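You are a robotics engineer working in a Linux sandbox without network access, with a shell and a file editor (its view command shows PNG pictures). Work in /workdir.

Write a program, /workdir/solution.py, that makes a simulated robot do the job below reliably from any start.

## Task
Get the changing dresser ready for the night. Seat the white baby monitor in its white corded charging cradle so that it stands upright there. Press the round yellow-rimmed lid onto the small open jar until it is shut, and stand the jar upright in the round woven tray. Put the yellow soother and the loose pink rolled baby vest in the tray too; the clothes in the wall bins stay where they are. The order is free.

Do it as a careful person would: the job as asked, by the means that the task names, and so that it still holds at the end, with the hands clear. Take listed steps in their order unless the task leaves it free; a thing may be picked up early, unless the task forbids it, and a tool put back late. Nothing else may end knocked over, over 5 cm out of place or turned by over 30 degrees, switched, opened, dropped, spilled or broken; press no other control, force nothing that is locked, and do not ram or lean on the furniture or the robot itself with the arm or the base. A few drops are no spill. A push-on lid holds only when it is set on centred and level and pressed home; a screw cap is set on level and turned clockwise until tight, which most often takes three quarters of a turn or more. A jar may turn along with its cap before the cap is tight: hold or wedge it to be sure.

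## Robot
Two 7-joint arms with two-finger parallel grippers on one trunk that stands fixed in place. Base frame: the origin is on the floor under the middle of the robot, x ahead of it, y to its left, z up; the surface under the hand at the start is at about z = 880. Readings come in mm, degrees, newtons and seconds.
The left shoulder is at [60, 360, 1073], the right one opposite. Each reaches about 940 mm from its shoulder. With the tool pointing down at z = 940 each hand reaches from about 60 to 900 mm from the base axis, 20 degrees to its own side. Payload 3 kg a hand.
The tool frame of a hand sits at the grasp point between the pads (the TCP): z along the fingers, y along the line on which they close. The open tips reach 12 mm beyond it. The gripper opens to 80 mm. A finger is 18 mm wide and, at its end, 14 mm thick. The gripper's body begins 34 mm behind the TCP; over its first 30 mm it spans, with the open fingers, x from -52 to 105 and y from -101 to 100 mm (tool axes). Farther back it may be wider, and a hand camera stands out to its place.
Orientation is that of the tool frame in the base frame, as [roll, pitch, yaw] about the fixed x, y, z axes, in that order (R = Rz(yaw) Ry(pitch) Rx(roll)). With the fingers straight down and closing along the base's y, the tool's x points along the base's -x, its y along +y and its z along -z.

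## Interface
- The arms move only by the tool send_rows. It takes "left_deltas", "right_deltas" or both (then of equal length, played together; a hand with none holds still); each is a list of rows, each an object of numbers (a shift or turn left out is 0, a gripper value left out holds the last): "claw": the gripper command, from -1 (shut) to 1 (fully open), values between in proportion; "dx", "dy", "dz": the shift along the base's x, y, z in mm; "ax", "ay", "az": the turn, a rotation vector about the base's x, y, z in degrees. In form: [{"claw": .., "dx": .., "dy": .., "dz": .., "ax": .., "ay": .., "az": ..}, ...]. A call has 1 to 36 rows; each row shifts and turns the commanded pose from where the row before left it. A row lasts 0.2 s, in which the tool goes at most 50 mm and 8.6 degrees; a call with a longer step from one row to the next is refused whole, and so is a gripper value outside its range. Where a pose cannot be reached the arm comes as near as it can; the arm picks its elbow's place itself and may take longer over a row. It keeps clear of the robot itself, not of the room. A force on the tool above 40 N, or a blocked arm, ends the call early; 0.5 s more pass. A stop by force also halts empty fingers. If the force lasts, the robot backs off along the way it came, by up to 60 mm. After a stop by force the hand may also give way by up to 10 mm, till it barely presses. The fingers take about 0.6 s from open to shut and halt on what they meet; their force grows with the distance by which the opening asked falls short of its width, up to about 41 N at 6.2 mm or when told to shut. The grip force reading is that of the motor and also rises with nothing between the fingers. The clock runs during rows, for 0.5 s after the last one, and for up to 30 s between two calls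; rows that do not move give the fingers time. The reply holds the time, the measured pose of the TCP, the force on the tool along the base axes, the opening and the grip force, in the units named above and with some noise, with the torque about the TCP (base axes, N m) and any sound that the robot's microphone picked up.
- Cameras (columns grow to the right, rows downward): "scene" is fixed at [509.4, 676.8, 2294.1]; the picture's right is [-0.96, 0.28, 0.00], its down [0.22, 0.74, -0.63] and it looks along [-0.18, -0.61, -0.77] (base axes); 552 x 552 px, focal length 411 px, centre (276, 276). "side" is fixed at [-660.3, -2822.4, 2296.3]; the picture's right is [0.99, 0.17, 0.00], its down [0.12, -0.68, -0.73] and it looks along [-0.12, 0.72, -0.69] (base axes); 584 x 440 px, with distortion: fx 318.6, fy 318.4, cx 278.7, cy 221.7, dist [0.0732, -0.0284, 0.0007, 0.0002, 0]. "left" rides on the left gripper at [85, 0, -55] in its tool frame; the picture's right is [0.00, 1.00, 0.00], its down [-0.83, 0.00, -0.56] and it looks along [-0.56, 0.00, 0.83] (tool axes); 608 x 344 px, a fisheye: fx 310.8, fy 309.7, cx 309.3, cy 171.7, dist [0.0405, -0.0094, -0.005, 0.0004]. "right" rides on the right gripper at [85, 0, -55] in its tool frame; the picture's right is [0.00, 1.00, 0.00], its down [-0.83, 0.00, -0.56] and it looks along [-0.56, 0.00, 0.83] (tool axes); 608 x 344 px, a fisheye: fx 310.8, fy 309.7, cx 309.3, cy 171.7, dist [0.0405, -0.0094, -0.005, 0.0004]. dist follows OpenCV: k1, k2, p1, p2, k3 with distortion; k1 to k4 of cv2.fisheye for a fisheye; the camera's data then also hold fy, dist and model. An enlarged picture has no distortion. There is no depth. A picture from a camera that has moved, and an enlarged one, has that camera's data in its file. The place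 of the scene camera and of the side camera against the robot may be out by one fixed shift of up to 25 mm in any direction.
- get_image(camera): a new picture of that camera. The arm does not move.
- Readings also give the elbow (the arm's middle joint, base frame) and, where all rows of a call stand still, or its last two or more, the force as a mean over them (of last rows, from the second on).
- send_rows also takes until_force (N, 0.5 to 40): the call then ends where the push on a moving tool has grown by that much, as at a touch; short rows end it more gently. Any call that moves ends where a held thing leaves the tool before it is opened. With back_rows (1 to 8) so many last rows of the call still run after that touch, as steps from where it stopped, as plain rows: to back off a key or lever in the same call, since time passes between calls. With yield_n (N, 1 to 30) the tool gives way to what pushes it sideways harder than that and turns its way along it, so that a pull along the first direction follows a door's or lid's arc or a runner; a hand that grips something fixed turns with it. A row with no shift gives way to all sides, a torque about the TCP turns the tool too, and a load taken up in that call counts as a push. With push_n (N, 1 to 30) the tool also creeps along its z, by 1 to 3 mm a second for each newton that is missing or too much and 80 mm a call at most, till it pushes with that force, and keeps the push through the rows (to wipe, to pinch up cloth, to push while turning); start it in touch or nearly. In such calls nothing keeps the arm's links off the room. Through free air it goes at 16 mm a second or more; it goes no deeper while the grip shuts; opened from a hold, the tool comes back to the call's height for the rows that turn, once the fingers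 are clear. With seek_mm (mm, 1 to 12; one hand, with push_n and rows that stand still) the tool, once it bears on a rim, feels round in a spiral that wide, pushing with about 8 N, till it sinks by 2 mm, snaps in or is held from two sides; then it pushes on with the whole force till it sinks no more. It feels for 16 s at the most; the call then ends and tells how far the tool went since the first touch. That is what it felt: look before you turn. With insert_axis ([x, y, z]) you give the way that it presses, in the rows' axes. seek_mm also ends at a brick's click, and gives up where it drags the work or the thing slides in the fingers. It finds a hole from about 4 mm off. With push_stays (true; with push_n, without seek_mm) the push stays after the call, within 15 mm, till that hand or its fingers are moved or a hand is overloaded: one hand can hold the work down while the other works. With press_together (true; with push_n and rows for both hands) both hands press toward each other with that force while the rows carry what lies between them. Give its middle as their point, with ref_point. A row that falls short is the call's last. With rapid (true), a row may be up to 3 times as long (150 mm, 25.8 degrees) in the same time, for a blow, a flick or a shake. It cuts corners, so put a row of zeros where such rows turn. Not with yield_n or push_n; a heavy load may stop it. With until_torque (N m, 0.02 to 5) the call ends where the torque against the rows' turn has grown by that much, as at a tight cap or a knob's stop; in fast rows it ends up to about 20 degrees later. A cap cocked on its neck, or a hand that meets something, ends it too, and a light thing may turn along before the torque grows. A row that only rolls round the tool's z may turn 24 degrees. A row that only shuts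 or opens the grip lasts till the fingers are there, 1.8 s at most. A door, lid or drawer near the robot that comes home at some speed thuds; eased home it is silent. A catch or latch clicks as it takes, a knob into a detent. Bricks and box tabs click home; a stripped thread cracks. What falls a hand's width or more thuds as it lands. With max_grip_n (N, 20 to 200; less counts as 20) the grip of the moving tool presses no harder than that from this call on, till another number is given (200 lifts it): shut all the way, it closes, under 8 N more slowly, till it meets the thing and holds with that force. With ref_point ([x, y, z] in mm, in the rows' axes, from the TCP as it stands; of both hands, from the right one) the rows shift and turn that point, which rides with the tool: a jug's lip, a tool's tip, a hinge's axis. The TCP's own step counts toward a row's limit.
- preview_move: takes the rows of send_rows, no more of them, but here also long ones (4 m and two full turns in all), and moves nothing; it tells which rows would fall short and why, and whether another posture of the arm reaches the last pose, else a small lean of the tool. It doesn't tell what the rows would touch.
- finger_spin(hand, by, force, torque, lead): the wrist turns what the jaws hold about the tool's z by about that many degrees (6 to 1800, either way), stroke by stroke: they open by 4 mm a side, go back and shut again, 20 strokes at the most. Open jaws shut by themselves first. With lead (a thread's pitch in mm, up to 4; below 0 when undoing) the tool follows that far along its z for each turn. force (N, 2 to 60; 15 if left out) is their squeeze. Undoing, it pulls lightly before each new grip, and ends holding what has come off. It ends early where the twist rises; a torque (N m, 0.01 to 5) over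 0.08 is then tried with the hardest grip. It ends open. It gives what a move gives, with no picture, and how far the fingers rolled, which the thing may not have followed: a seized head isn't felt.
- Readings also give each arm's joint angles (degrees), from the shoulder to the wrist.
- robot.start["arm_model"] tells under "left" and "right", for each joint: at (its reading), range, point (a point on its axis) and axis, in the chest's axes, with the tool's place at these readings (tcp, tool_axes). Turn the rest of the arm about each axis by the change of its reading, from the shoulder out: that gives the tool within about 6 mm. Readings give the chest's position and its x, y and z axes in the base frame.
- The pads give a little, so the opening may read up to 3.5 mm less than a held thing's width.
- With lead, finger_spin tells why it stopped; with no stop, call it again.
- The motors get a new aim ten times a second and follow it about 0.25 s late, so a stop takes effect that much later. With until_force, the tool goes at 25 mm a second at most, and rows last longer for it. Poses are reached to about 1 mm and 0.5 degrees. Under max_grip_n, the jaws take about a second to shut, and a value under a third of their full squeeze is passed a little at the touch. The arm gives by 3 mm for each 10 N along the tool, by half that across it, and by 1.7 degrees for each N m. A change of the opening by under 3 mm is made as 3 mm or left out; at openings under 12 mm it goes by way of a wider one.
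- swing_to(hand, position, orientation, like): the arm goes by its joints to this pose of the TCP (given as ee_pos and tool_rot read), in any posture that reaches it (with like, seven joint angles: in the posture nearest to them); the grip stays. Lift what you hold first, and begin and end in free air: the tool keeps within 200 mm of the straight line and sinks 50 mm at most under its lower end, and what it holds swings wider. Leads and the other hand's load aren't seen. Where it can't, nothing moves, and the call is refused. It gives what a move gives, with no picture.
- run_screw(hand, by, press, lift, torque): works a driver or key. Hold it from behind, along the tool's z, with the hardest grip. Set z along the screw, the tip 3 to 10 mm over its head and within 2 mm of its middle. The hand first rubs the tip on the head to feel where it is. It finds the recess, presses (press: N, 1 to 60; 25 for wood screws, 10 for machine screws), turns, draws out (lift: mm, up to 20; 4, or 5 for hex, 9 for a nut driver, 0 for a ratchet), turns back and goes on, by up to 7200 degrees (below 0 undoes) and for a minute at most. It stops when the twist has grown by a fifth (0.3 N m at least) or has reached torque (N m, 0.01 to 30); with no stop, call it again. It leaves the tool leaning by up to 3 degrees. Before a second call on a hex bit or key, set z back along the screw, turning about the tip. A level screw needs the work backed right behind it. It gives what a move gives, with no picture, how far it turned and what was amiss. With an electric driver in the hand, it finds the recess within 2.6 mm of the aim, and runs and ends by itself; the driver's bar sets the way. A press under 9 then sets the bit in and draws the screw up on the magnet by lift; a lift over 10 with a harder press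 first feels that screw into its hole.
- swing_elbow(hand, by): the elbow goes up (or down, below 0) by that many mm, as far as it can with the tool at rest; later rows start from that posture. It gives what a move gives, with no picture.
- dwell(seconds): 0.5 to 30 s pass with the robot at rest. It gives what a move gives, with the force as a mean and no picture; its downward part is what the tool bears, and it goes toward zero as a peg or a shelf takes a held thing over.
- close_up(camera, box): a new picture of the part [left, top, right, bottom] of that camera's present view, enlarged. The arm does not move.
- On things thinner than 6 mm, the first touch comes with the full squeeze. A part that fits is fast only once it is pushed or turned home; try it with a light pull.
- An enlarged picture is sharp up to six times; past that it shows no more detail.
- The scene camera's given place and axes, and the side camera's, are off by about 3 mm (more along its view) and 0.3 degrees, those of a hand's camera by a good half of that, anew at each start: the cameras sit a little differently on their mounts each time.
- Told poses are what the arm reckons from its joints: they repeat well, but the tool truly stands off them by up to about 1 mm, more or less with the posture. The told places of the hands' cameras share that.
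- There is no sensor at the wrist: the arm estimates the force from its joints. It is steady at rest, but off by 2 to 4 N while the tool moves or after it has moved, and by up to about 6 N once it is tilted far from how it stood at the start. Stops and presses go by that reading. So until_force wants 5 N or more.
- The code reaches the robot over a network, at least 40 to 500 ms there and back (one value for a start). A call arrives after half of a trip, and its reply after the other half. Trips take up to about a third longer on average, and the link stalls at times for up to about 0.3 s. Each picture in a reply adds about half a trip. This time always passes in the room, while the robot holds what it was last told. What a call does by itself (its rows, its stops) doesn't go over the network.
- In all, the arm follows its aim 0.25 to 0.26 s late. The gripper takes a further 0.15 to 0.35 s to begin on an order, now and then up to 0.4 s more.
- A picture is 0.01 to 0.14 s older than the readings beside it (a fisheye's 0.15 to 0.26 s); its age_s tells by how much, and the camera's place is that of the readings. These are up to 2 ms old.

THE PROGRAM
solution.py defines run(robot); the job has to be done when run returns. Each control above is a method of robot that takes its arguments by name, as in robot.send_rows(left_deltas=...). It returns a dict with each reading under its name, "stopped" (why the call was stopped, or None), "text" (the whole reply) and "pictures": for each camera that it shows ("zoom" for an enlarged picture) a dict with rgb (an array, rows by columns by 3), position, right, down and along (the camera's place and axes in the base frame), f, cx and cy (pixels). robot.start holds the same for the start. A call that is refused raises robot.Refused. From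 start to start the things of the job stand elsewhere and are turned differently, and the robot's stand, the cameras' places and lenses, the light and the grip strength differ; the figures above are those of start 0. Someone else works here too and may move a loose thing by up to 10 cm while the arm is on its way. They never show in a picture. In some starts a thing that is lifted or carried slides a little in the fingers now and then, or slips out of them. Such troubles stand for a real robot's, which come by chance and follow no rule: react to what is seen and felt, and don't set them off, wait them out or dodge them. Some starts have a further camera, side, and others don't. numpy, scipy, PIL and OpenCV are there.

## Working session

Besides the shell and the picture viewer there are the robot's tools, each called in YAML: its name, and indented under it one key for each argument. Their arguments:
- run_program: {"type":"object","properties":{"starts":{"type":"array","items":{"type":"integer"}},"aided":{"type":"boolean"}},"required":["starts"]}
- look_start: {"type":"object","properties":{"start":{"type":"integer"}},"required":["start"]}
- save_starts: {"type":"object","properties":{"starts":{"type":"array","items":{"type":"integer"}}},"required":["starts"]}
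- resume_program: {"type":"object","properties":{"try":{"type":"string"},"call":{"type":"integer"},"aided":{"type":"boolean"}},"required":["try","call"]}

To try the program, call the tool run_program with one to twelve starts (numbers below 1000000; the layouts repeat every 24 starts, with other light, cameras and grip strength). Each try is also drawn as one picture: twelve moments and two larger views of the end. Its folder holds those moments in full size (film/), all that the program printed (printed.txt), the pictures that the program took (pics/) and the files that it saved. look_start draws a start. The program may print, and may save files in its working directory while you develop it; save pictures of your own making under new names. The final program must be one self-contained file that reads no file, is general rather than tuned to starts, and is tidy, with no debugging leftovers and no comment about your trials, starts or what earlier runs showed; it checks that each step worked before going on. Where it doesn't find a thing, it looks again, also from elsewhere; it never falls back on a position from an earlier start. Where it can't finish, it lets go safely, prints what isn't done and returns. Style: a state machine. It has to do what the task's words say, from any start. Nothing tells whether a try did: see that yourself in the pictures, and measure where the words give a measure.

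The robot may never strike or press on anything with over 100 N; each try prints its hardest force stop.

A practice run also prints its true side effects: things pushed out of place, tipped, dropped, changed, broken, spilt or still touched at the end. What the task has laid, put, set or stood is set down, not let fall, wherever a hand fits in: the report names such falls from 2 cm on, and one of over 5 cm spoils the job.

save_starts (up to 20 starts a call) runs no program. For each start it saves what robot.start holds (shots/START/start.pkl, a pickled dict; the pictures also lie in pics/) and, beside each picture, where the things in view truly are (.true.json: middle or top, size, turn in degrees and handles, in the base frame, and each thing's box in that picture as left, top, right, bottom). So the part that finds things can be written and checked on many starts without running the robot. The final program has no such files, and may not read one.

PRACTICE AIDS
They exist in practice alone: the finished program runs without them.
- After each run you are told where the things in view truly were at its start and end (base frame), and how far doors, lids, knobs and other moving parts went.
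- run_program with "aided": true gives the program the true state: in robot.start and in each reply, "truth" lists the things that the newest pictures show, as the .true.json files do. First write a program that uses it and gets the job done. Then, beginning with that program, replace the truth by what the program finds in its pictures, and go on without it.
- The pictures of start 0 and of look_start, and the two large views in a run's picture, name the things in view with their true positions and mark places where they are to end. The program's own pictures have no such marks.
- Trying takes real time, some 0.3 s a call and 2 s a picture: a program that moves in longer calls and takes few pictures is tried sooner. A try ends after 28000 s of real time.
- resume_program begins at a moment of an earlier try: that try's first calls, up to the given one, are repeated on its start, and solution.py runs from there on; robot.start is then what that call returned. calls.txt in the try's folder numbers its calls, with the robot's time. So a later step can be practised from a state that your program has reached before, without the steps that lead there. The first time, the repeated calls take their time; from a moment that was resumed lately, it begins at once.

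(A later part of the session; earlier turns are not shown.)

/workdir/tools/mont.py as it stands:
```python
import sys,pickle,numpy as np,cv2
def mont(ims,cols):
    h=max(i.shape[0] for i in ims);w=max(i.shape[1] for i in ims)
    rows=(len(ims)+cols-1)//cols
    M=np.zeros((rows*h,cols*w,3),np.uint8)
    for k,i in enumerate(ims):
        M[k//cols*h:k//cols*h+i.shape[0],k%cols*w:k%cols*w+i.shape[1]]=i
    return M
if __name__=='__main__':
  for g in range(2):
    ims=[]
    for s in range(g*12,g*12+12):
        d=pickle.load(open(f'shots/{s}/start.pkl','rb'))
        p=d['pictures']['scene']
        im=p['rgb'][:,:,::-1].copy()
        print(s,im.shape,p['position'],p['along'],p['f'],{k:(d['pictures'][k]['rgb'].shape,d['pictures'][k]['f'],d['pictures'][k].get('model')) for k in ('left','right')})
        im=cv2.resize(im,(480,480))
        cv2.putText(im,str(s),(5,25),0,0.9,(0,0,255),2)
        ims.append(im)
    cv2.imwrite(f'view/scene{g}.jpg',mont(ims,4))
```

View /workdir/view/a.jpg

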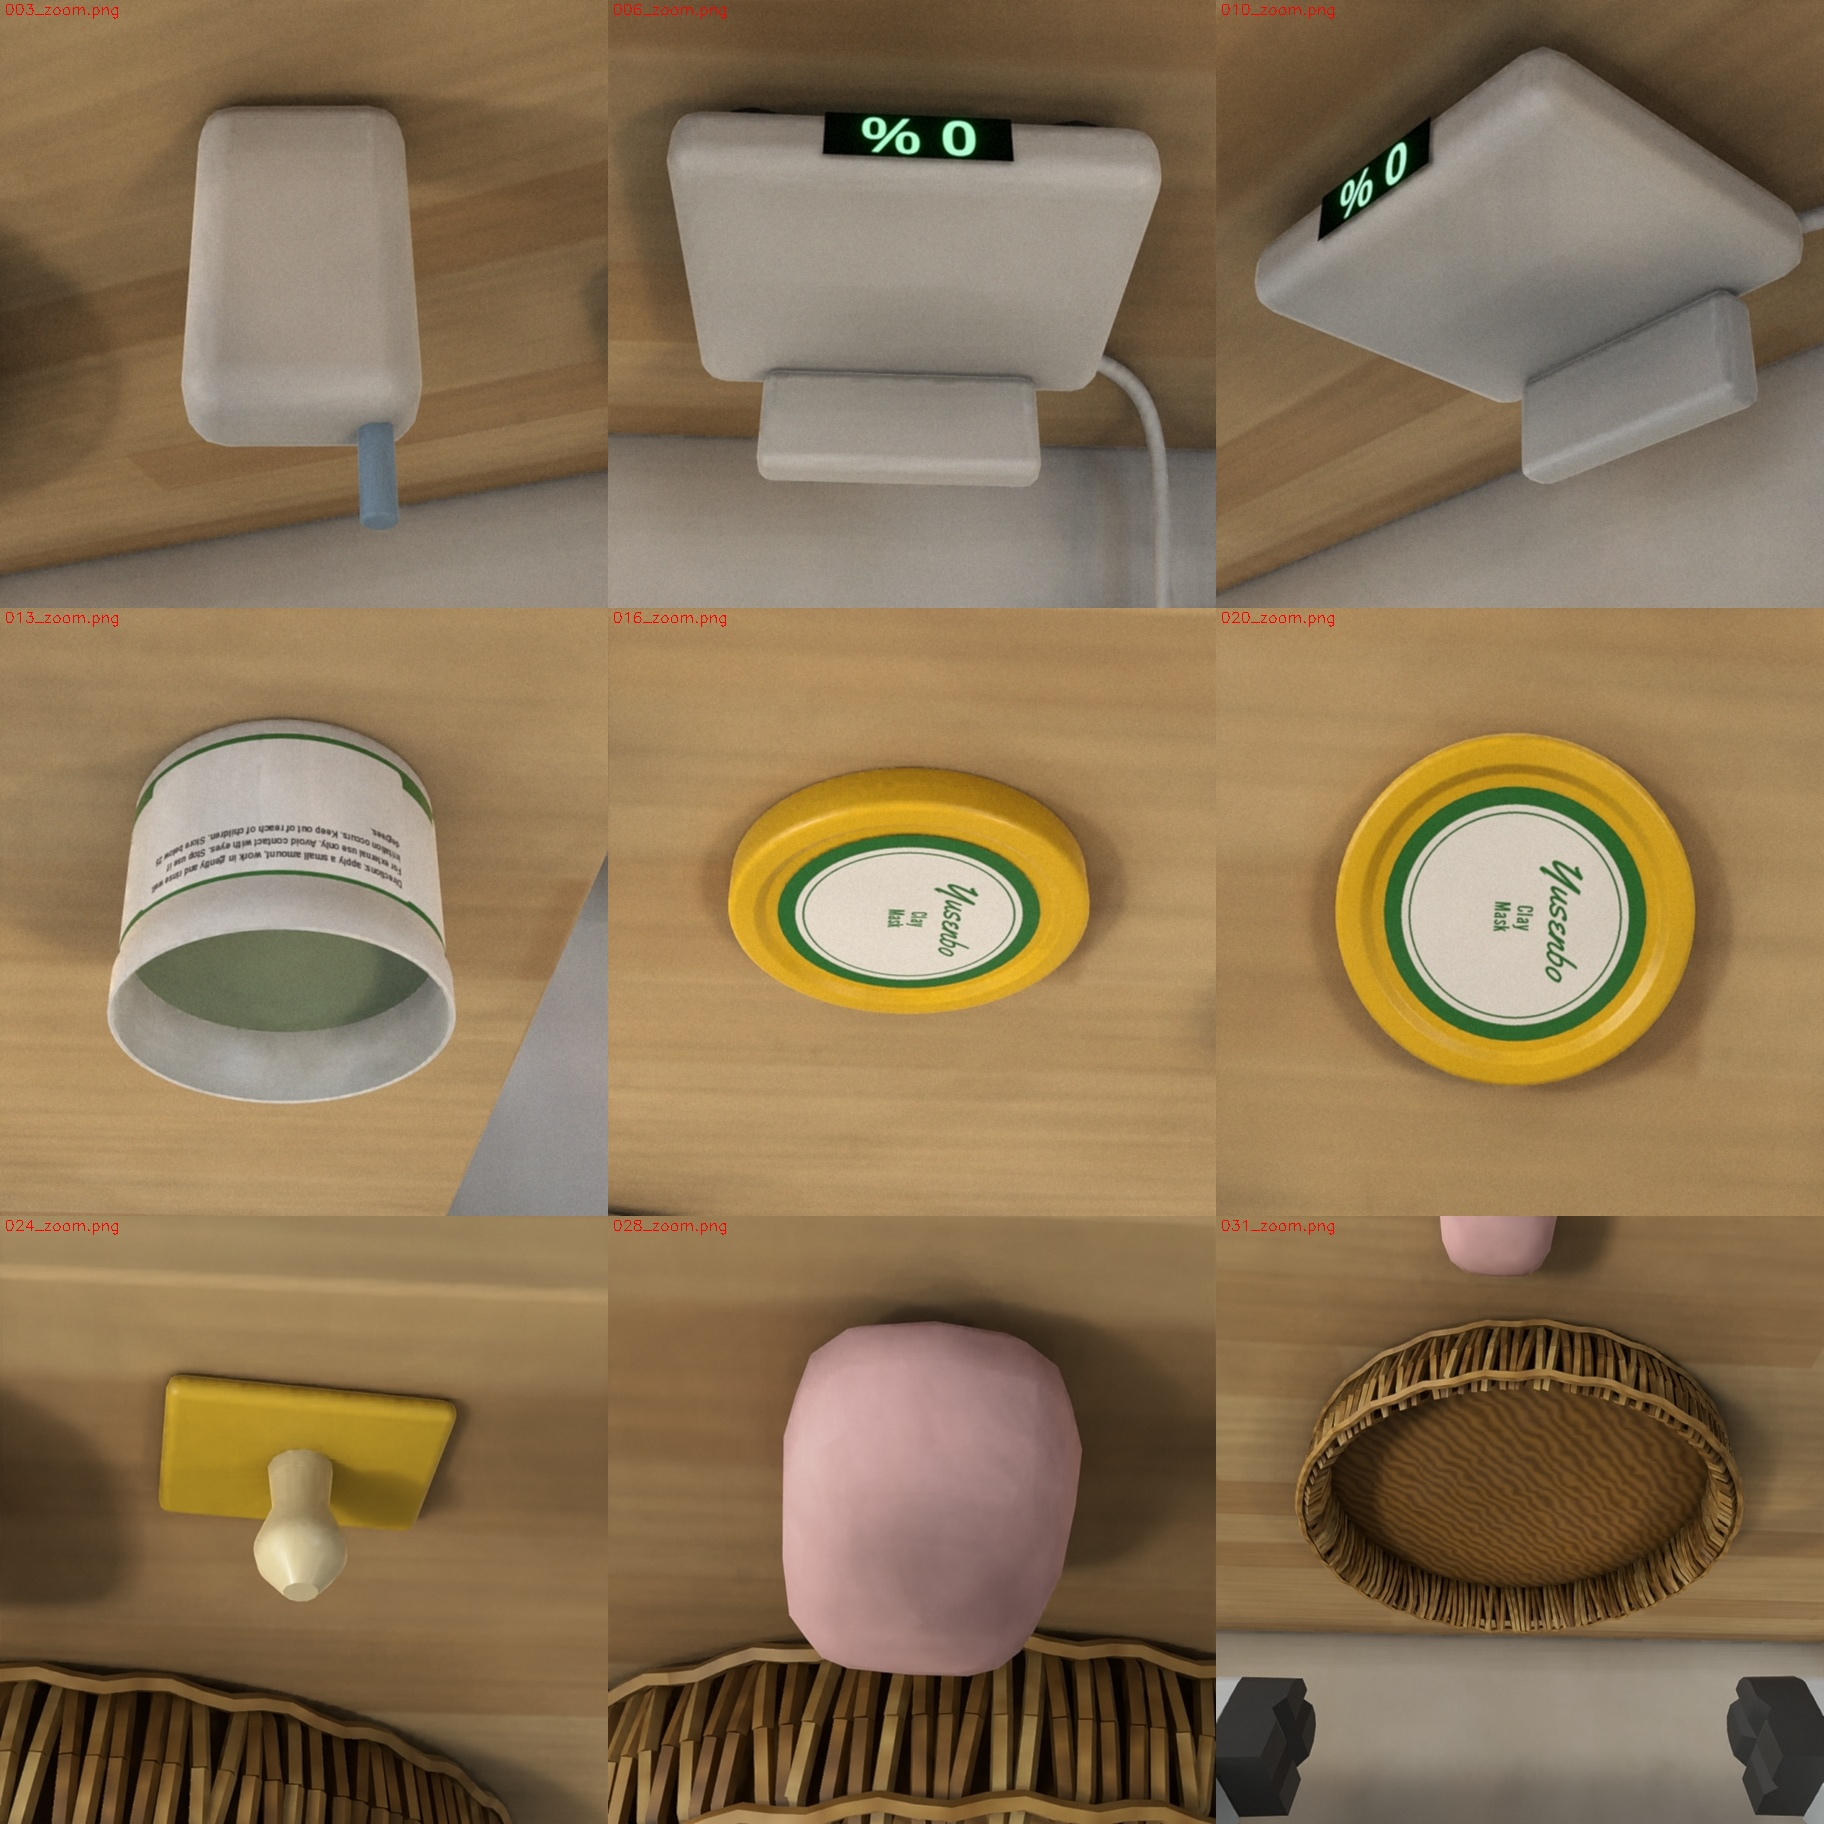

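View /workdir/view/b.jpg

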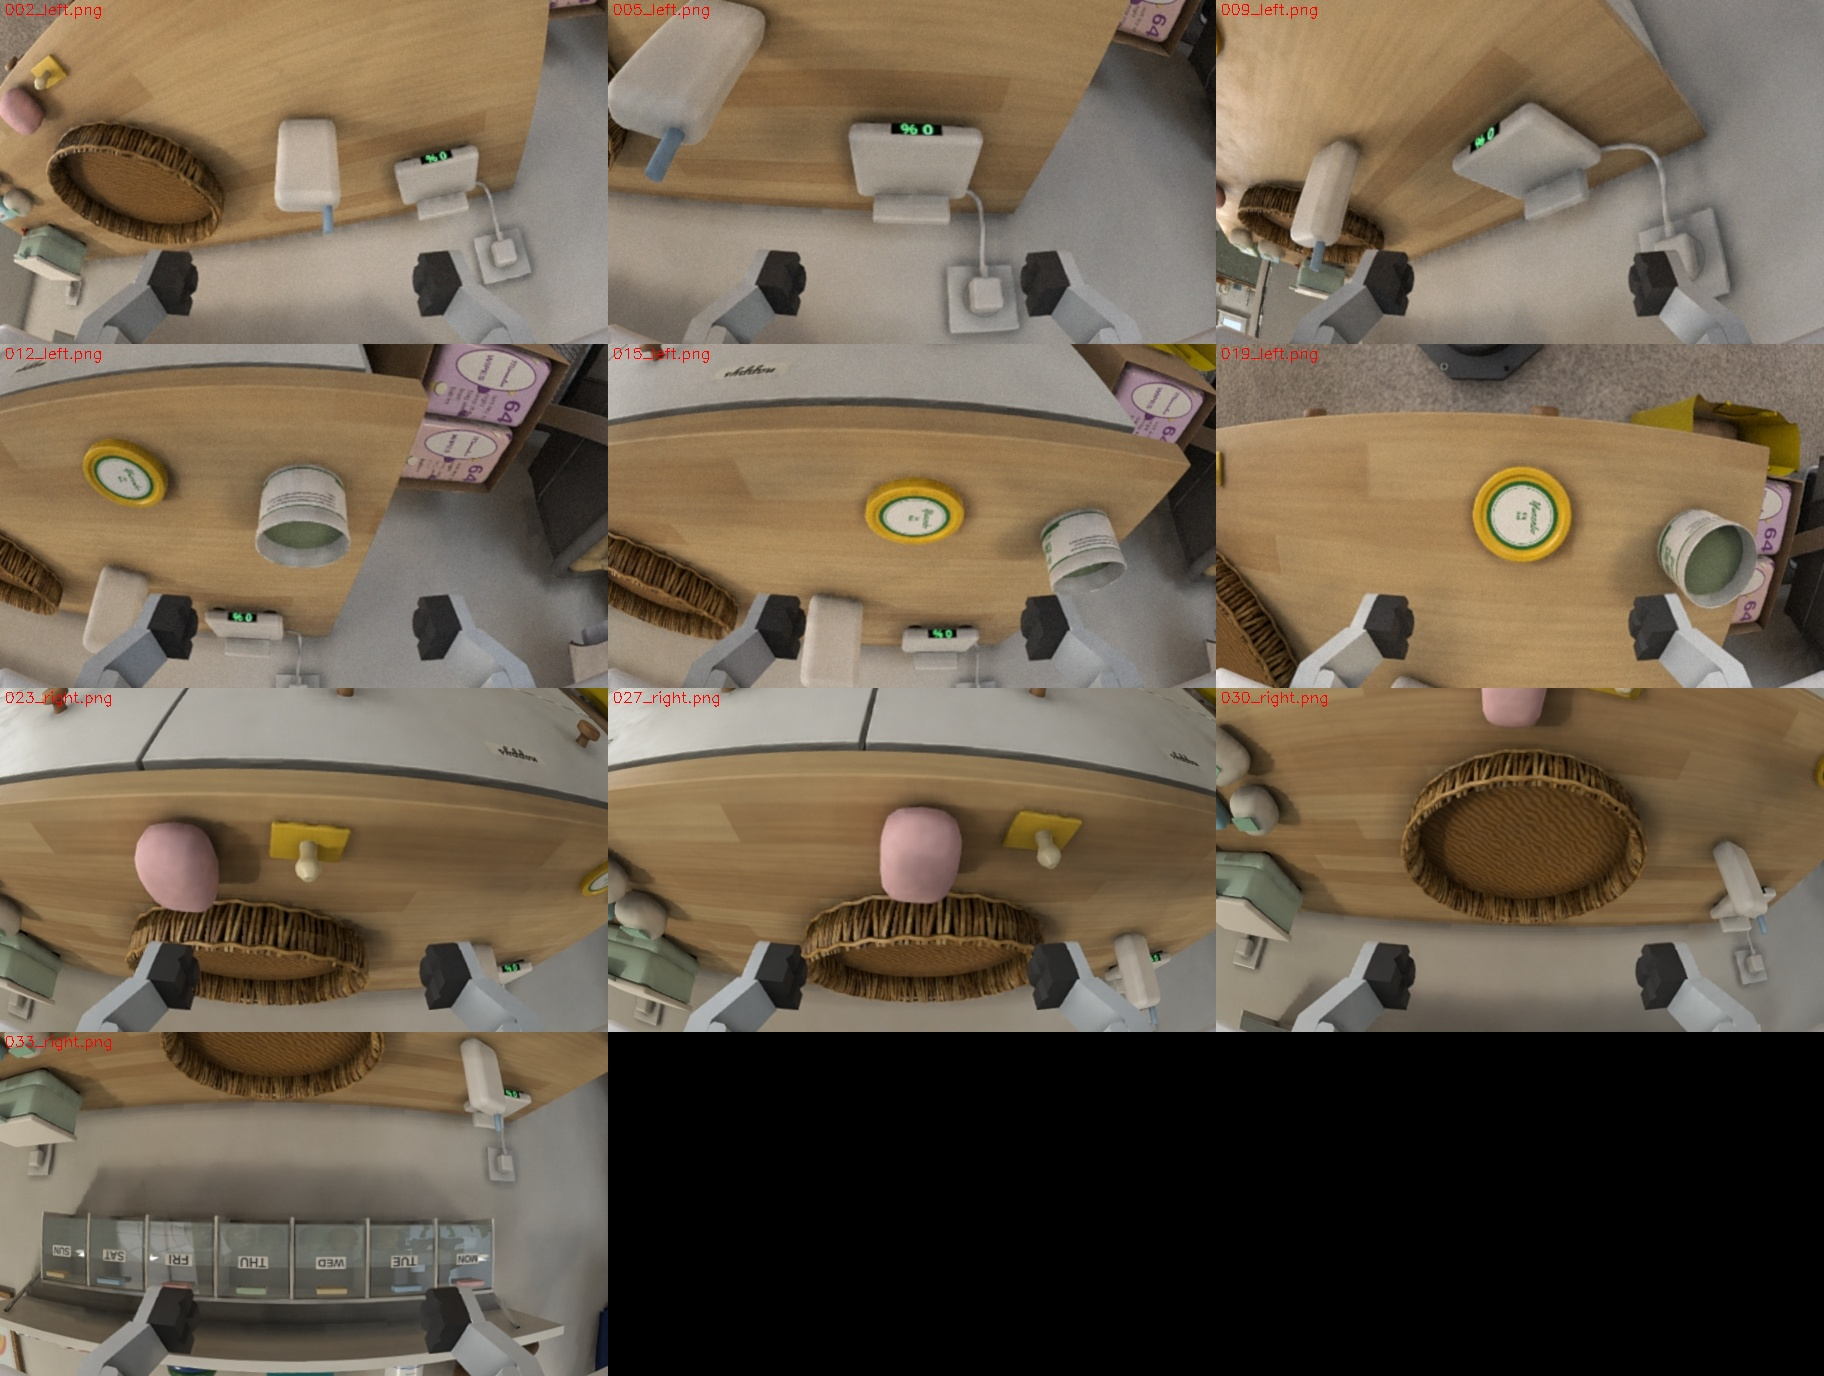

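```bash
cd /workdir; cat > tools/cam.py <<'E'
import json,numpy as np,cv2,pickle
def load(path):
    d=json.load(open(path.replace('.png','.json')))
    d['rgb']=cv2.imread(path)[:,:,::-1].copy()
    return d
def proj(p,X):
    X=np.asarray(X,float); D=X-np.array(p['position'])
    x=D@np.array(p['right']);y=D@np.array(p['down']);z=D@np.array(p['along'])
    fy=p.get('fy',p['f'])
    if p.get('model')=='fisheye':
        r=np.hypot(x,y)+1e-9; th=np.arctan2(r,z);k=p['dist']
        td=th*(1+k[0]*th**2+k[1]*th**4+k[2]*th**6+k[3]*th**8)
        return np.stack([p['cx']+p['f']*td*x/r,p['cy']+fy*td*y/r],-1)
    return np.stack([p['cx']+p['f']*x/z,p['cy']+fy*y/z],-1)
def ray(p,uv):
    uv=np.asarray(uv,float); a=(uv[...,0]-p['cx'])/p['f'];b=(uv[...,1]-p['cy'])/p.get('fy',p['f'])
    if p.get('model')=='fisheye':
        td=np.hypot(a,b)+1e-9;th=td.copy();k=p['dist']
        for _ in range(10): th=td/(1+k[0]*th**2+k[1]*th**4+k[2]*th**6+k[3]*th**8)
        v=np.stack([np.sin(th)*a/td,np.sin(th)*b/td,np.cos(th)],-1)
    else: v=np.stack([a,b,np.ones_like(a)],-1)
    v=v@np.array([p['right'],p['down'],p['along']]); return v/np.linalg.norm(v,axis=-1,keepdims=True)
def onz(p,uv,z):
    v=ray(p,uv);c=np.array(p['position']); return c+v*((z-c[2])/v[...,2])[...,None]
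def tri(obs):
    A=np.zeros((3,3));b=np.zeros(3)
    for p,uv in obs:
        v=ray(p,uv);M=np.eye(3)-np.outer(v,v);A+=M;b+=M@np.array(p['position'])
    X=np.linalg.solve(A,b); return X,[float(np.linalg.norm(proj(p,X)-uv)) for p,uv in obs]
def ortho(p,z,x0,x1,y0,y1,res=1.):
    xs=np.arange(x1,x0,-res);ys=np.arange(y1,y0,-res)
    G=np.stack(np.meshgrid(xs,ys,indexing='ij')+(np.full((len(xs),len(ys)),z),),-1)
    uv=proj(p,G).astype(np.float32)
    return cv2.remap(p['rgb'],uv[...,0],uv[...,1],cv2.INTER_LINEAR)
def truth(s):
    import glob
    T={}
    for f in glob.glob(f'/workdir/shots/{s%24}/pics/*.true.json'):
        for t in json.load(open(f))['things']:
            if t['name'].startswith('rolled') and t['centre'][2]>1000: continue
            T[t['name']]=t
    return T
E
python3 - <<'E'
import sys; sys.path.insert(0,'tools')
from cam import *
np.set_printoptions(suppress=True,precision=0,linewidth=200)
for s in range(24):
    T=truth(s); c=T['monitor cradle seat']; o=np.array(c['top'][:2])
    b=[t for n,t in T.items() if 'week' in n]
    ps=np.array([t['centre'][:2] for t in b]); d=ps[np.argmax(ps[:,1])]-ps[np.argmin(ps[:,1])]; a=np.arctan2(d[1],d[0])-np.pi/2
    R=np.array([[np.cos(a),np.sin(a)],[-np.sin(a),np.cos(a)]])
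    f=lambda n:(R@(np.array(T[n]['centre'][:2])-o) if n in T else None)
    print(s,o,round(np.degrees(a),1),c['yaw']+90,'wed',f('week rack wednesday bin'),'mon',f('baby monitor'),'jar',f('clay mask jar'),'lid',f('lid'),'soo',f('soother'),'vest',f('rolled baby vest'),'tray',f('seagrass tray'),'plug',f('monitor cradle plug'),'teddy',f('teddy bear'), 'base',R@(-o))
E
```

```text
0 [842. 197.] -3.4 -3.0 wed [  45. -358.] mon [-154. -146.] jar [-325.   79.] lid [-343.  -60.] soo [-375. -394.] vest [-364. -480.] tray [-139. -458.] plug None teddy None base [-829. -246.]
1 [687. 221.] -0.4 0.0 wed [  45. -359.] mon [ -58. -285.] jar [-147. -137.] lid None soo [-231. -201.] vest [-343. -330.] tray [ -22. -560.] plug None teddy None base [-685. -226.]
2 [703.  94.] -5.7 -6.0 wed None mon [-257.   64.] jar [-131.  -55.] lid [-343.  -58.] soo [-320. -251.] vest [-331. -452.] tray [ -25. -374.] plug [119.  89.] teddy [ 32. -10.] base [-690. -163.]
3 [679. 181.] -2.4 -3.0 wed [  43. -359.] mon [-199.   62.] jar [-339.   35.] lid None soo [-388. -389.] vest [-367. -263.] tray [ -51. -371.] plug None teddy None base [-671. -209.]
4 [682. 143.] -4.9 -5.0 wed [  45. -358.] mon [-209. -177.] jar [-325.   38.] lid None soo [-324. -149.] vest [-276. -336.] tray [-119. -536.] plug None teddy [ 32. -10.] base [-667. -201.]
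5 [757. 163.] -5.2 -5.0 wed [  46. -357.] mon [-375. -344.] jar [-113.   66.] lid None soo [-266.   17.] vest [-269. -306.] tray [ -42. -569.] plug None teddy None base [-739. -231.]
6 [690. 108.] -4.3 -4.0 wed [  44. -358.] mon [-84. -84.] jar [-314.   50.] lid [-344.  -59.] soo [-126. -167.] vest [-212. -280.] tray [-170. -553.] plug None teddy None base [-680. -160.]
7 [667. 124.] -1.9 -2.0 wed [  44. -358.] mon [-150. -196.] jar [-368.   97.] lid None soo [-348. -243.] vest [-389. -421.] tray [ -50. -499.] plug None teddy None base [-663. -146.]
8 [657. 276.] 5.0 5.0 wed [  45. -358.] mon [-101.  -88.] jar [-340.   90.] lid [-344.  -60.] soo [-331. -414.] vest [-328. -539.] tray [ -25. -557.] plug [117.  90.] teddy [ 31. -10.] base [-679. -218.]
9 [703. 295.] 6.0 6.0 wed [  45. -359.] mon [-111. -171.] jar [-362. -157.] lid None soo [-191. -203.] vest [-331. -377.] tray [ -33. -496.] plug None teddy None base [-730. -220.]
10 [648. 229.] 6.3 6.0 wed [  45. -358.] mon [-295. -360.] jar [-166.   36.] lid [-343.  -60.] soo [-171. -200.] vest [-381. -408.] tray [ -73. -580.] plug None teddy None base [-669. -156.]
11 [702. 170.] 2.4 2.0 wed [  45. -358.] mon [-191. -136.] jar [ -63. -128.] lid None soo [-376. -299.] vest [-379. -226.] tray [ -56. -452.] plug None teddy None base [-708. -141.]
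12 [717. 171.] 0.7 1.0 wed [  44. -359.] mon [-153. -142.] jar [-149.    4.] lid [-344.  -61.] soo [-327. -236.] vest [-374. -393.] tray [ -49. -486.] plug None teddy None base [-719. -162.]
13 [672. 171.] -1.4 -1.0 wed [  45. -358.] mon [-182. -130.] jar [-351.   40.] lid None soo [-304. -205.] vest [-377. -469.] tray [ -56. -425.] plug None teddy None base [-667. -188.]
14 [656. 247.] 6.4 7.0 wed [  46. -358.] mon [-157.  -17.] jar [-196.   82.] lid None soo [-151. -178.] vest [-383. -406.] tray [-131. -559.] plug [119.  90.] teddy None base [-680. -172.]
15 [641. 208.] 2.9 3.0 wed [  46. -358.] mon [-290.   97.] jar [-138. -127.] lid None soo [-257. -196.] vest [-339. -509.] tray [-100. -540.] plug None teddy None base [-651. -175.]
16 [738. 240.] 5.5 6.0 wed None mon [-270. -165.] jar [ -51. -161.] lid None soo [-159. -150.] vest [-324. -513.] tray [ -22. -405.] plug None teddy None base [-758. -168.]
17 [880. 197.] -5.4 -5.0 wed [  45. -358.] mon [-173. -195.] jar [-29. 116.] lid [-343.  -60.] soo [-352. -272.] vest [-312. -455.] tray [ -27. -545.] plug None teddy None base [-857. -280.]
18 [685. 276.] 5.8 6.0 wed [  44. -357.] mon [-235.  -56.] jar [-264.   42.] lid [-343.  -60.] soo [-312. -193.] vest [-316. -494.] tray [ -25. -499.] plug None teddy [32. -9.] base [-709. -206.]
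19 [739. 204.] -0.9 -1.0 wed None mon [-375. -135.] jar [-202. -201.] lid None soo [-375. -246.] vest [-338. -559.] tray [ -24. -523.] plug None teddy [ 31. -10.] base [-736. -215.]
20 [664. 216.] 2.1 2.0 wed [  44. -358.] mon [-121.   12.] jar [-347.  107.] lid [-343.  -60.] soo [-171. -164.] vest [-276. -455.] tray [ -56. -377.] plug None teddy None base [-671. -192.]
21 [659. 210.] 2.7 3.0 wed None mon [-193.   28.] jar [-105. -196.] lid [-343.  -60.] soo [-402. -231.] vest [-328. -523.] tray [ -55. -478.] plug [118.  89.] teddy [ 33. -11.] base [-668. -178.]
22 [674. 304.] 5.6 6.0 wed [  44. -358.] mon [-220.  -84.] jar [-159.   81.] lid None soo [-384. -255.] vest [-379. -507.] tray [ -60. -533.] plug None teddy None base [-701. -236.]
23 [657. 285.] 7.0 7.0 wed [  45. -358.] mon [-322. -148.] jar [-155.  119.] lid None soo [-169.  -78.] vest [-308. -504.] tray [ -28. -430.] plug None teddy None base [-687. -203.]
```

View /workdir/view/scene1.jpg

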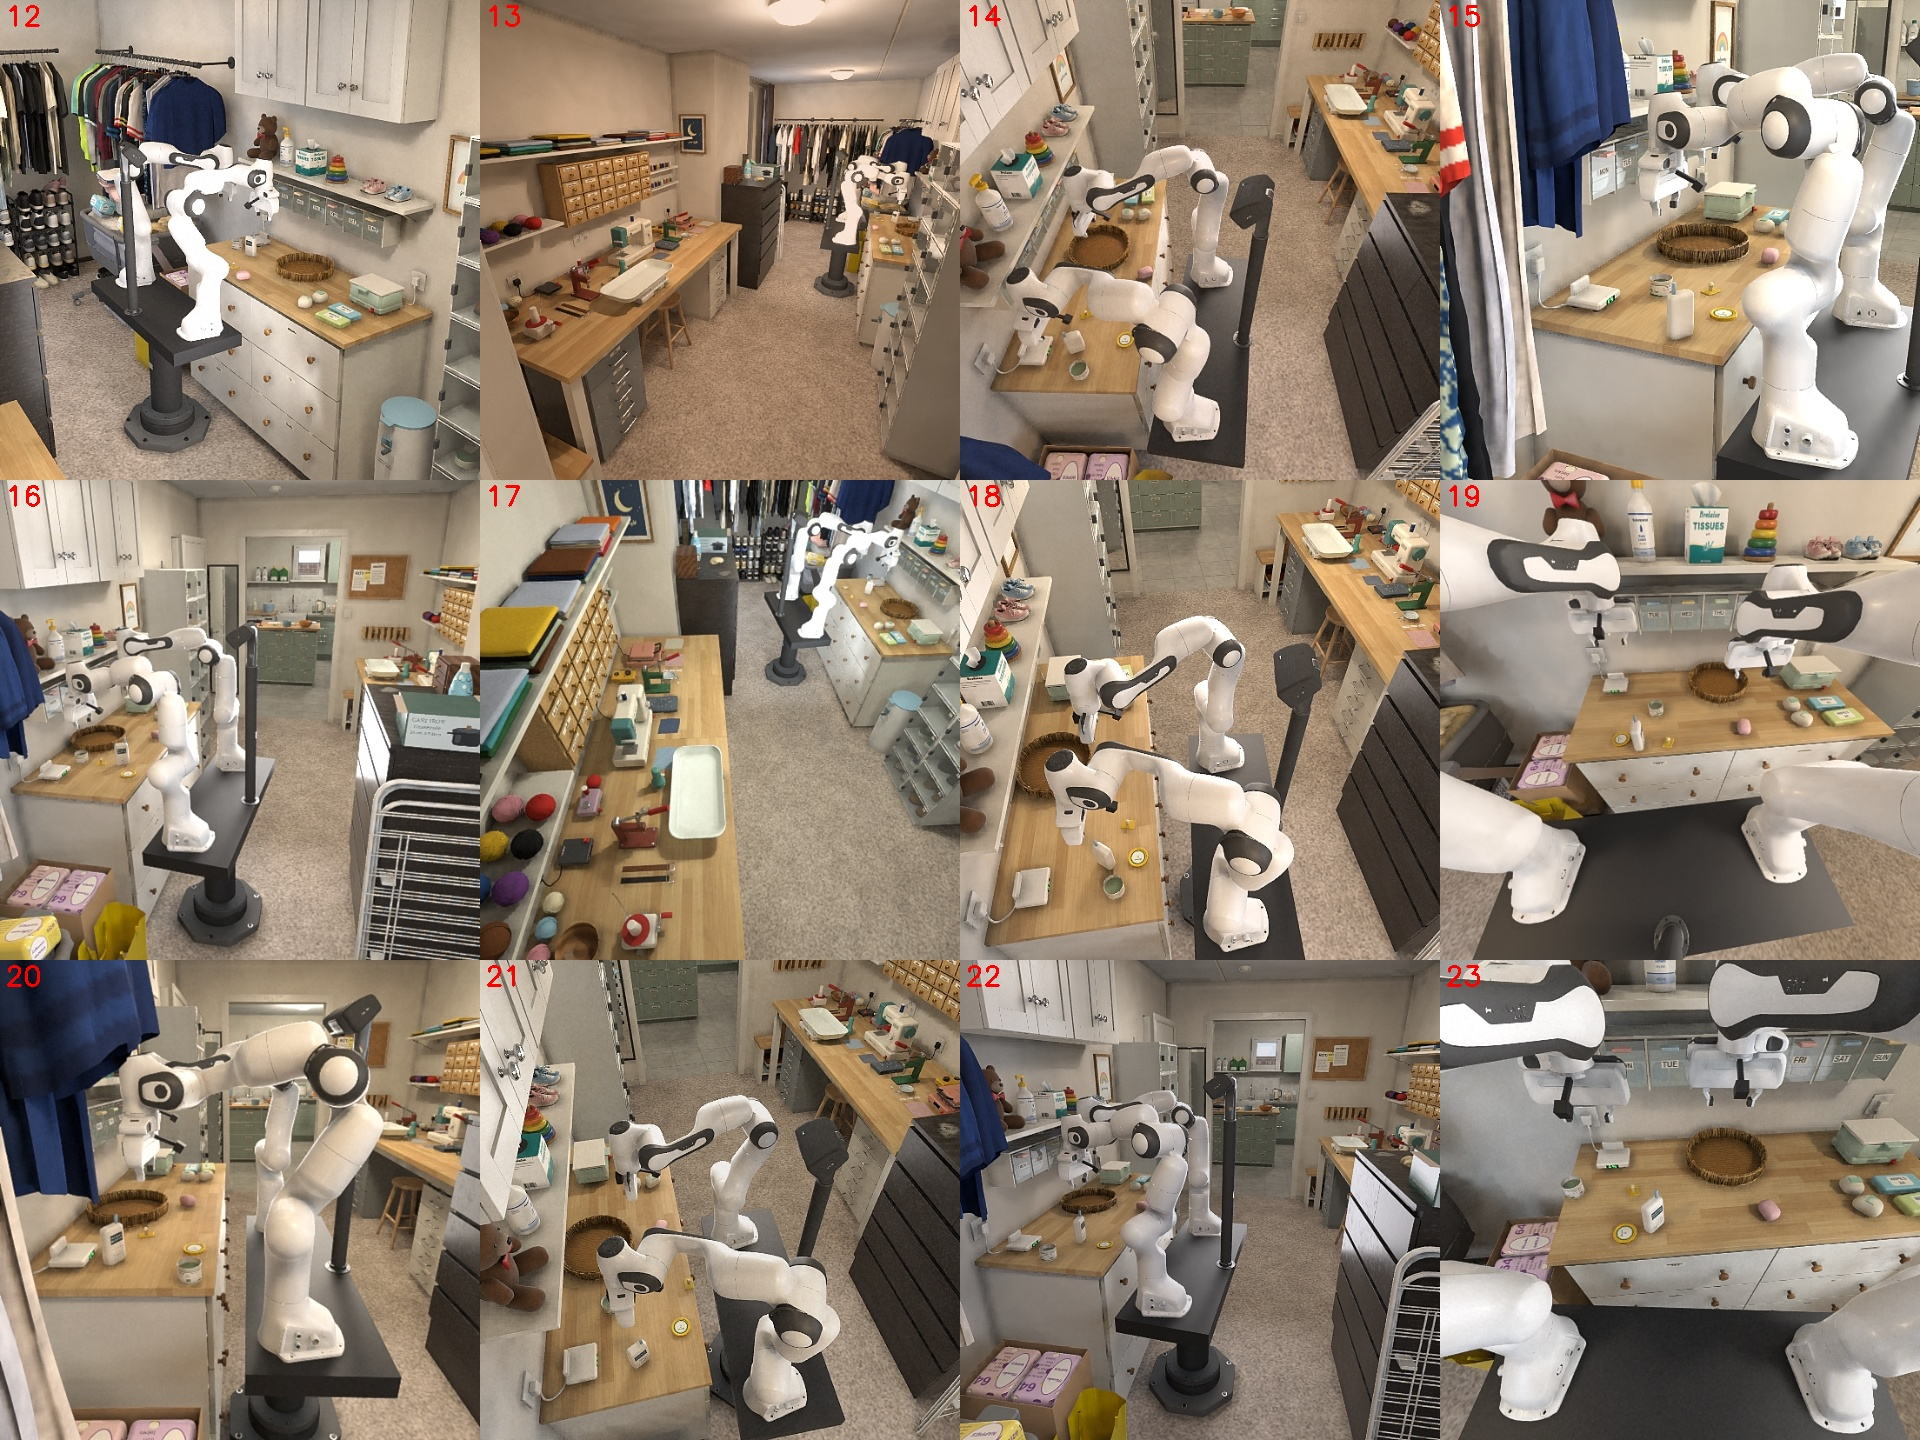

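```bash
cd /workdir; python3 - <<'E'
import sys; sys.path.insert(0,'tools')
from cam import *
np.set_printoptions(suppress=True,precision=1,linewidth=200)
P=lambda n:load(f'runs/003_start0/pics/{n}.png')
o=np.array([842,197,0]);a=np.radians(-3.4);R=np.array([[np.cos(a),np.sin(a),0],[-np.sin(a),np.cos(a),0],[0,0,1]])
loc=lambda X:R@(X-o)
w=P('033_right')
cv2.imwrite('view/a.png',cv2.resize(w['rgb'][:,:,::-1],None,fx=3,fy=3,interpolation=cv2.INTER_CUBIC))
# ortho mosaic
ims=[ortho(P(n),880,300,1050,-1200,500,1) for n in ('000_right','030_right','000_left')]
cv2.imwrite('view/b.jpg',np.vstack(ims)[:,:,::-1])
for n,uv in (('019_left',(551,103)),('005_left',(406,212)),('009_left',(488,134)),('019_left',(100,72))):
    print(n,loc(onz(P(n),np.array(uv,float),880)))
# antenna
print('ant',tri([(P('003_zoom'),np.array([379,521.])),(P('005_left'),np.array([47,177.])),(P('009_left'),np.array([101,267.]))]))
z=P('003_zoom')
b=np.radians(65);Rm=np.array([[np.cos(b),np.sin(b),0],[-np.sin(b),np.cos(b),0],[0,0,1]])
print('tip',Rm@(onz(z,np.array([379,521.]),1022)-[680,60,0]))
for h in (985,990,995): print(h,Rm@(onz(z,np.array([376,427.]),h)-[680,60,0]),Rm@(onz(z,np.array([300,446.]),h)-[680,60,0]))
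z=P('006_zoom'); z2=P('010_zoom')
for u,v in (((216,153),(103,239)),((405,160),(214,147)),((217,112),(107,204)),((403,119),(215,117)),((160,373),(310,383)),((421,379),(503,292))):
    X,e=tri([(z,np.array(u,float)),(z2,np.array(v,float))]);print(loc(X),e)
for uv,h in (((290,484),940),((150,465),936),((432,470),936),((60,160),903),((552,175),903),((100,370),905),((485,380),905)): print(loc(onz(z,np.array(uv,float),h)))
z=P('024_zoom');b=np.radians(82);Rm=np.array([[np.cos(b),np.sin(b),0],[-np.sin(b),np.cos(b),0],[0,0,1]])
for uv,h in (((300,375),911),((254,335),902),((347,335),902),((268,248),885),((332,250),885),((166,163),883),((457,190),883),((159,293),883),((417,313),883)): print('soo',Rm@(onz(z,np.array(uv,float),h)-[445,-174,0]))
z=P('013_zoom')
for uv,h in (((282,322),929),((282,495),929),((108,405),929),((455,405),929),((282,423),912),((282,111),881)): print('jar',onz(z,np.array(uv,float),h)-[522,295,0])
z=P('020_zoom')
for uv,h in (((120,300),888),((479,300),888),((168,305),887.5),((430,305),887.5),((186,305),887.5),((300,179),887.5),((300,433),887.5)): print('lid',onz(z,np.array(uv,float),h)-[496,157,0])
z=P('031_zoom')
for uv,h in (((305,160),926),((305,412),926),((80,285),926),((526,285),926),((305,368),889),((305,104),882),((116,270),889)): print('tray',onz(z,np.array(uv,float),h)-[676,-252,0])
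E
```

```text
019_left [-414.8  141.2  880. ]
005_left [131.3 146.5 880. ]
009_left [117.4 146.7 880. ]
019_left [-415.3 -233.   880. ]
ant (array([ 690.4,   76. , 1019.1]), [1.4962349300990063, 5.258977003753476, 2.2929798622557613])
tip [  18.5    4.3 1022. ]
985 [ 20.  -12.9 985. ] [ -1.6 -24.  985. ]
990 [ 19.4  -4.1 990. ] [ -1.6 -14.9 990. ]
995 [ 18.8   4.6 995. ] [ -1.5  -5.8 995. ]
[-50.4 -22.9 903.1] [1.7732266042416962, 1.5962505417921748]
[-49.9  21.6 900.6] [7.687922265448962, 7.8187480611104245]
[-50.6 -23.4 891.1] [1.7426929968462155, 1.615179151852646]
[-50.7  21.3 890.1] [1.0501328913471955, 1.0457660377668265]
[ 38.  -39.6 907.7] [2.4058397514208933, 2.273471897714233]
[ 35.7  36.6 909.1] [0.8990767418636241, 0.9902879689039843]
[ 44.5  -1.2 940. ]
[ 43.  -40.6 936. ]
[ 41.4  38.9 936. ]
[-45.2 -59.5 903. ]
[-46.7  56.7 903. ]
[ 43.1 -57.8 905. ]
[ 42.1  57.1 905. ]
soo [ -0.7  -1.9 911. ]
soo [ -8.6  -4.  902. ]
soo [  7.7  -1.8 902. ]
soo [ -6.7  -0.5 885. ]
soo [  4.9   0.5 885. ]
soo [-26.1  17.6 883. ]
soo [ 24.3  17.5 883. ]
soo [-26.1 -19.8 883. ]
soo [ 25.4 -19.7 883. ]
jar [-29.6  -0.9 929. ]
jar [ 32.7  -1.7 929. ]
jar [ -3.4 -32.5 929. ]
jar [ -3.5  29.9 929. ]
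jar [ 32.8  -1.9 912. ]
jar [-29.4  -1.4 881. ]
lid [ -1.9 -35.6 888. ]
lid [ -1.9  33.6 888. ]
lid [ -0.8 -26.4 887.5]
lid [ -0.8  24.2 887.5]
lid [ -0.8 -22.9 887.5]
lid [-25.2  -0.8 887.5]
lid [ 25.4  -0.9 887.5]
tray [-149.3    0.4  926. ]
tray [146.4   0.1 926. ]
tray [ -49.  -145.1  926. ]
tray [-47.5 143.7 926. ]
tray [128.4   0.3 889. ]
tray [-151.1    0.6  882. ]
tray [ -19.2 -137.8  889. ]
```

View /workdir/view/a.png

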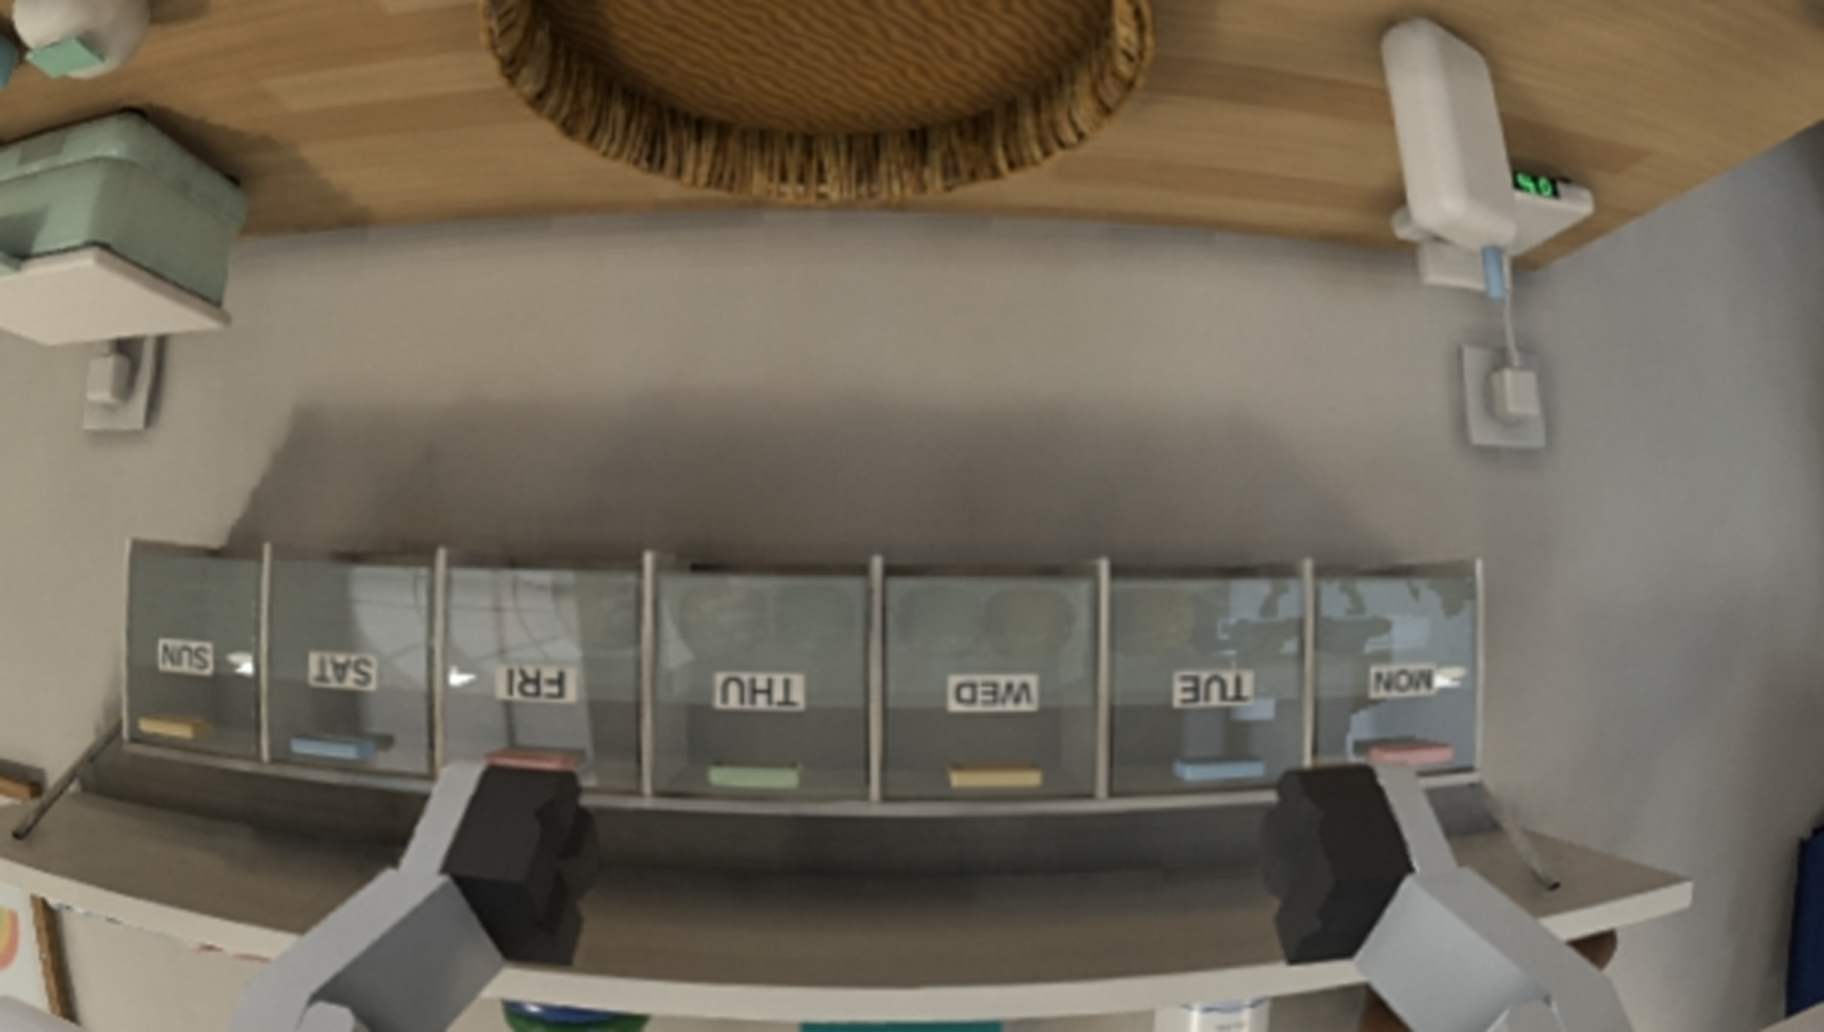

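```bash
cd /workdir; python3 - <<'E'
import sys; sys.path.insert(0,'tools')
from cam import *
from mont import mont
np.set_printoptions(suppress=True,precision=1,linewidth=200)
P=lambda n:load(f'runs/003_start0/pics/{n}.png')
o=np.array([842,197,0]);a=np.radians(-3.4);R=np.array([[np.cos(a),np.sin(a),0],[-np.sin(a),np.cos(a),0],[0,0,1]])
loc=lambda X:R@(X-o)
w=P('033_right')
def onx(uv,x):
    v=R@ray(w,np.array(uv)/3.);c=loc(np.array(w['position']));return c+v*(x-c[0])/v[0]
for x in (0,10,20): print(x,onx((1478,560),x),onx((1478,778),x),onx((130,540),x),onx((995,775),x),onx((878,556),x))
for x in (-100,-80,-60,-40): print(x,onx((1690,883),x),onx((1690,906),x),onx((900,988),x),onx((900,1018),x))
sc=P('000_scene')
for uv in ((101,443),(114,130)): print(loc(onz(sc,np.array(uv,float),1380)))
# rectified head-camera views in the cradle frame
ims=[]
for s in (1,7,9,23):
    T=truth(s); c=T['monitor cradle seat']; b=np.radians(c['yaw']+90); Rb=np.array([[np.cos(b),-np.sin(b),0],[np.sin(b),np.cos(b),0],[0,0,1]])
    p=load(f'shots/{s}/pics/000_scene.png')
    xs=np.arange(200,-500,-2.);ys=np.arange(300,-1400,-2.)
    G=np.stack(np.meshgrid(xs,ys,indexing='ij')+(np.full((len(xs),len(ys)),880.),),-1)@Rb.T+[c['top'][0],c['top'][1],0]
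    uv=proj(p,G).astype(np.float32); im=cv2.remap(p['rgb'],uv[...,0],uv[...,1],cv2.INTER_CUBIC)[:,:,::-1].copy()
    for y in range(200,-1400,-200): cv2.putText(im,str(y),((300-y)//2,12),0,.4,(0,0,255));cv2.line(im,((300-y)//2,0),((300-y)//2,350),(0,0,255))
    for x in range(0,-500,-200): cv2.line(im,(0,(200-x)//2),(850,(200-x)//2),(0,0,255))
    ims.append(im)
cv2.imwrite('view/a.jpg',mont(ims,2))
E
```

```text
0 [   0.   -43.9 1142.6] [   0.   -42.4 1284.2] [   0.  -938.6 1143. ] [   0.  -359.9 1263.9] [   0.  -426.  1141.7]
10 [  10.   -36.4 1142.1] [  10.   -34.9 1286.4] [  10.  -948.5 1142.4] [  10.  -358.6 1265.7] [  10.  -425.9 1141.1]
20 [  20.   -29.  1141.6] [  20.   -27.5 1288.6] [  20.  -958.4 1141.9] [  20.  -357.2 1267.5] [  20.  -425.9 1140.5]
-100 [-100.    65.1 1349.3] [-100.    68.1 1364.9] [-100.  -415.2 1348.1] [-100.  -415.2 1363.8]
-80 [ -80.    88.9 1357.9] [ -80.    92.  1374.3] [ -80.  -414.6 1356.7] [ -80.  -414.6 1373.1]
-60 [ -60.   112.6 1366.5] [ -60.   115.9 1383.6] [ -60.  -414.  1365.2] [ -60.  -414.  1382.4]
-40 [ -40.   136.3 1375.1] [ -40.   139.7 1393. ] [ -40.  -413.4 1373.8] [ -40.  -413.4 1391.7]
[ -55.3   99.1 1380. ]
[  -55.  -1162.9  1380. ]
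```

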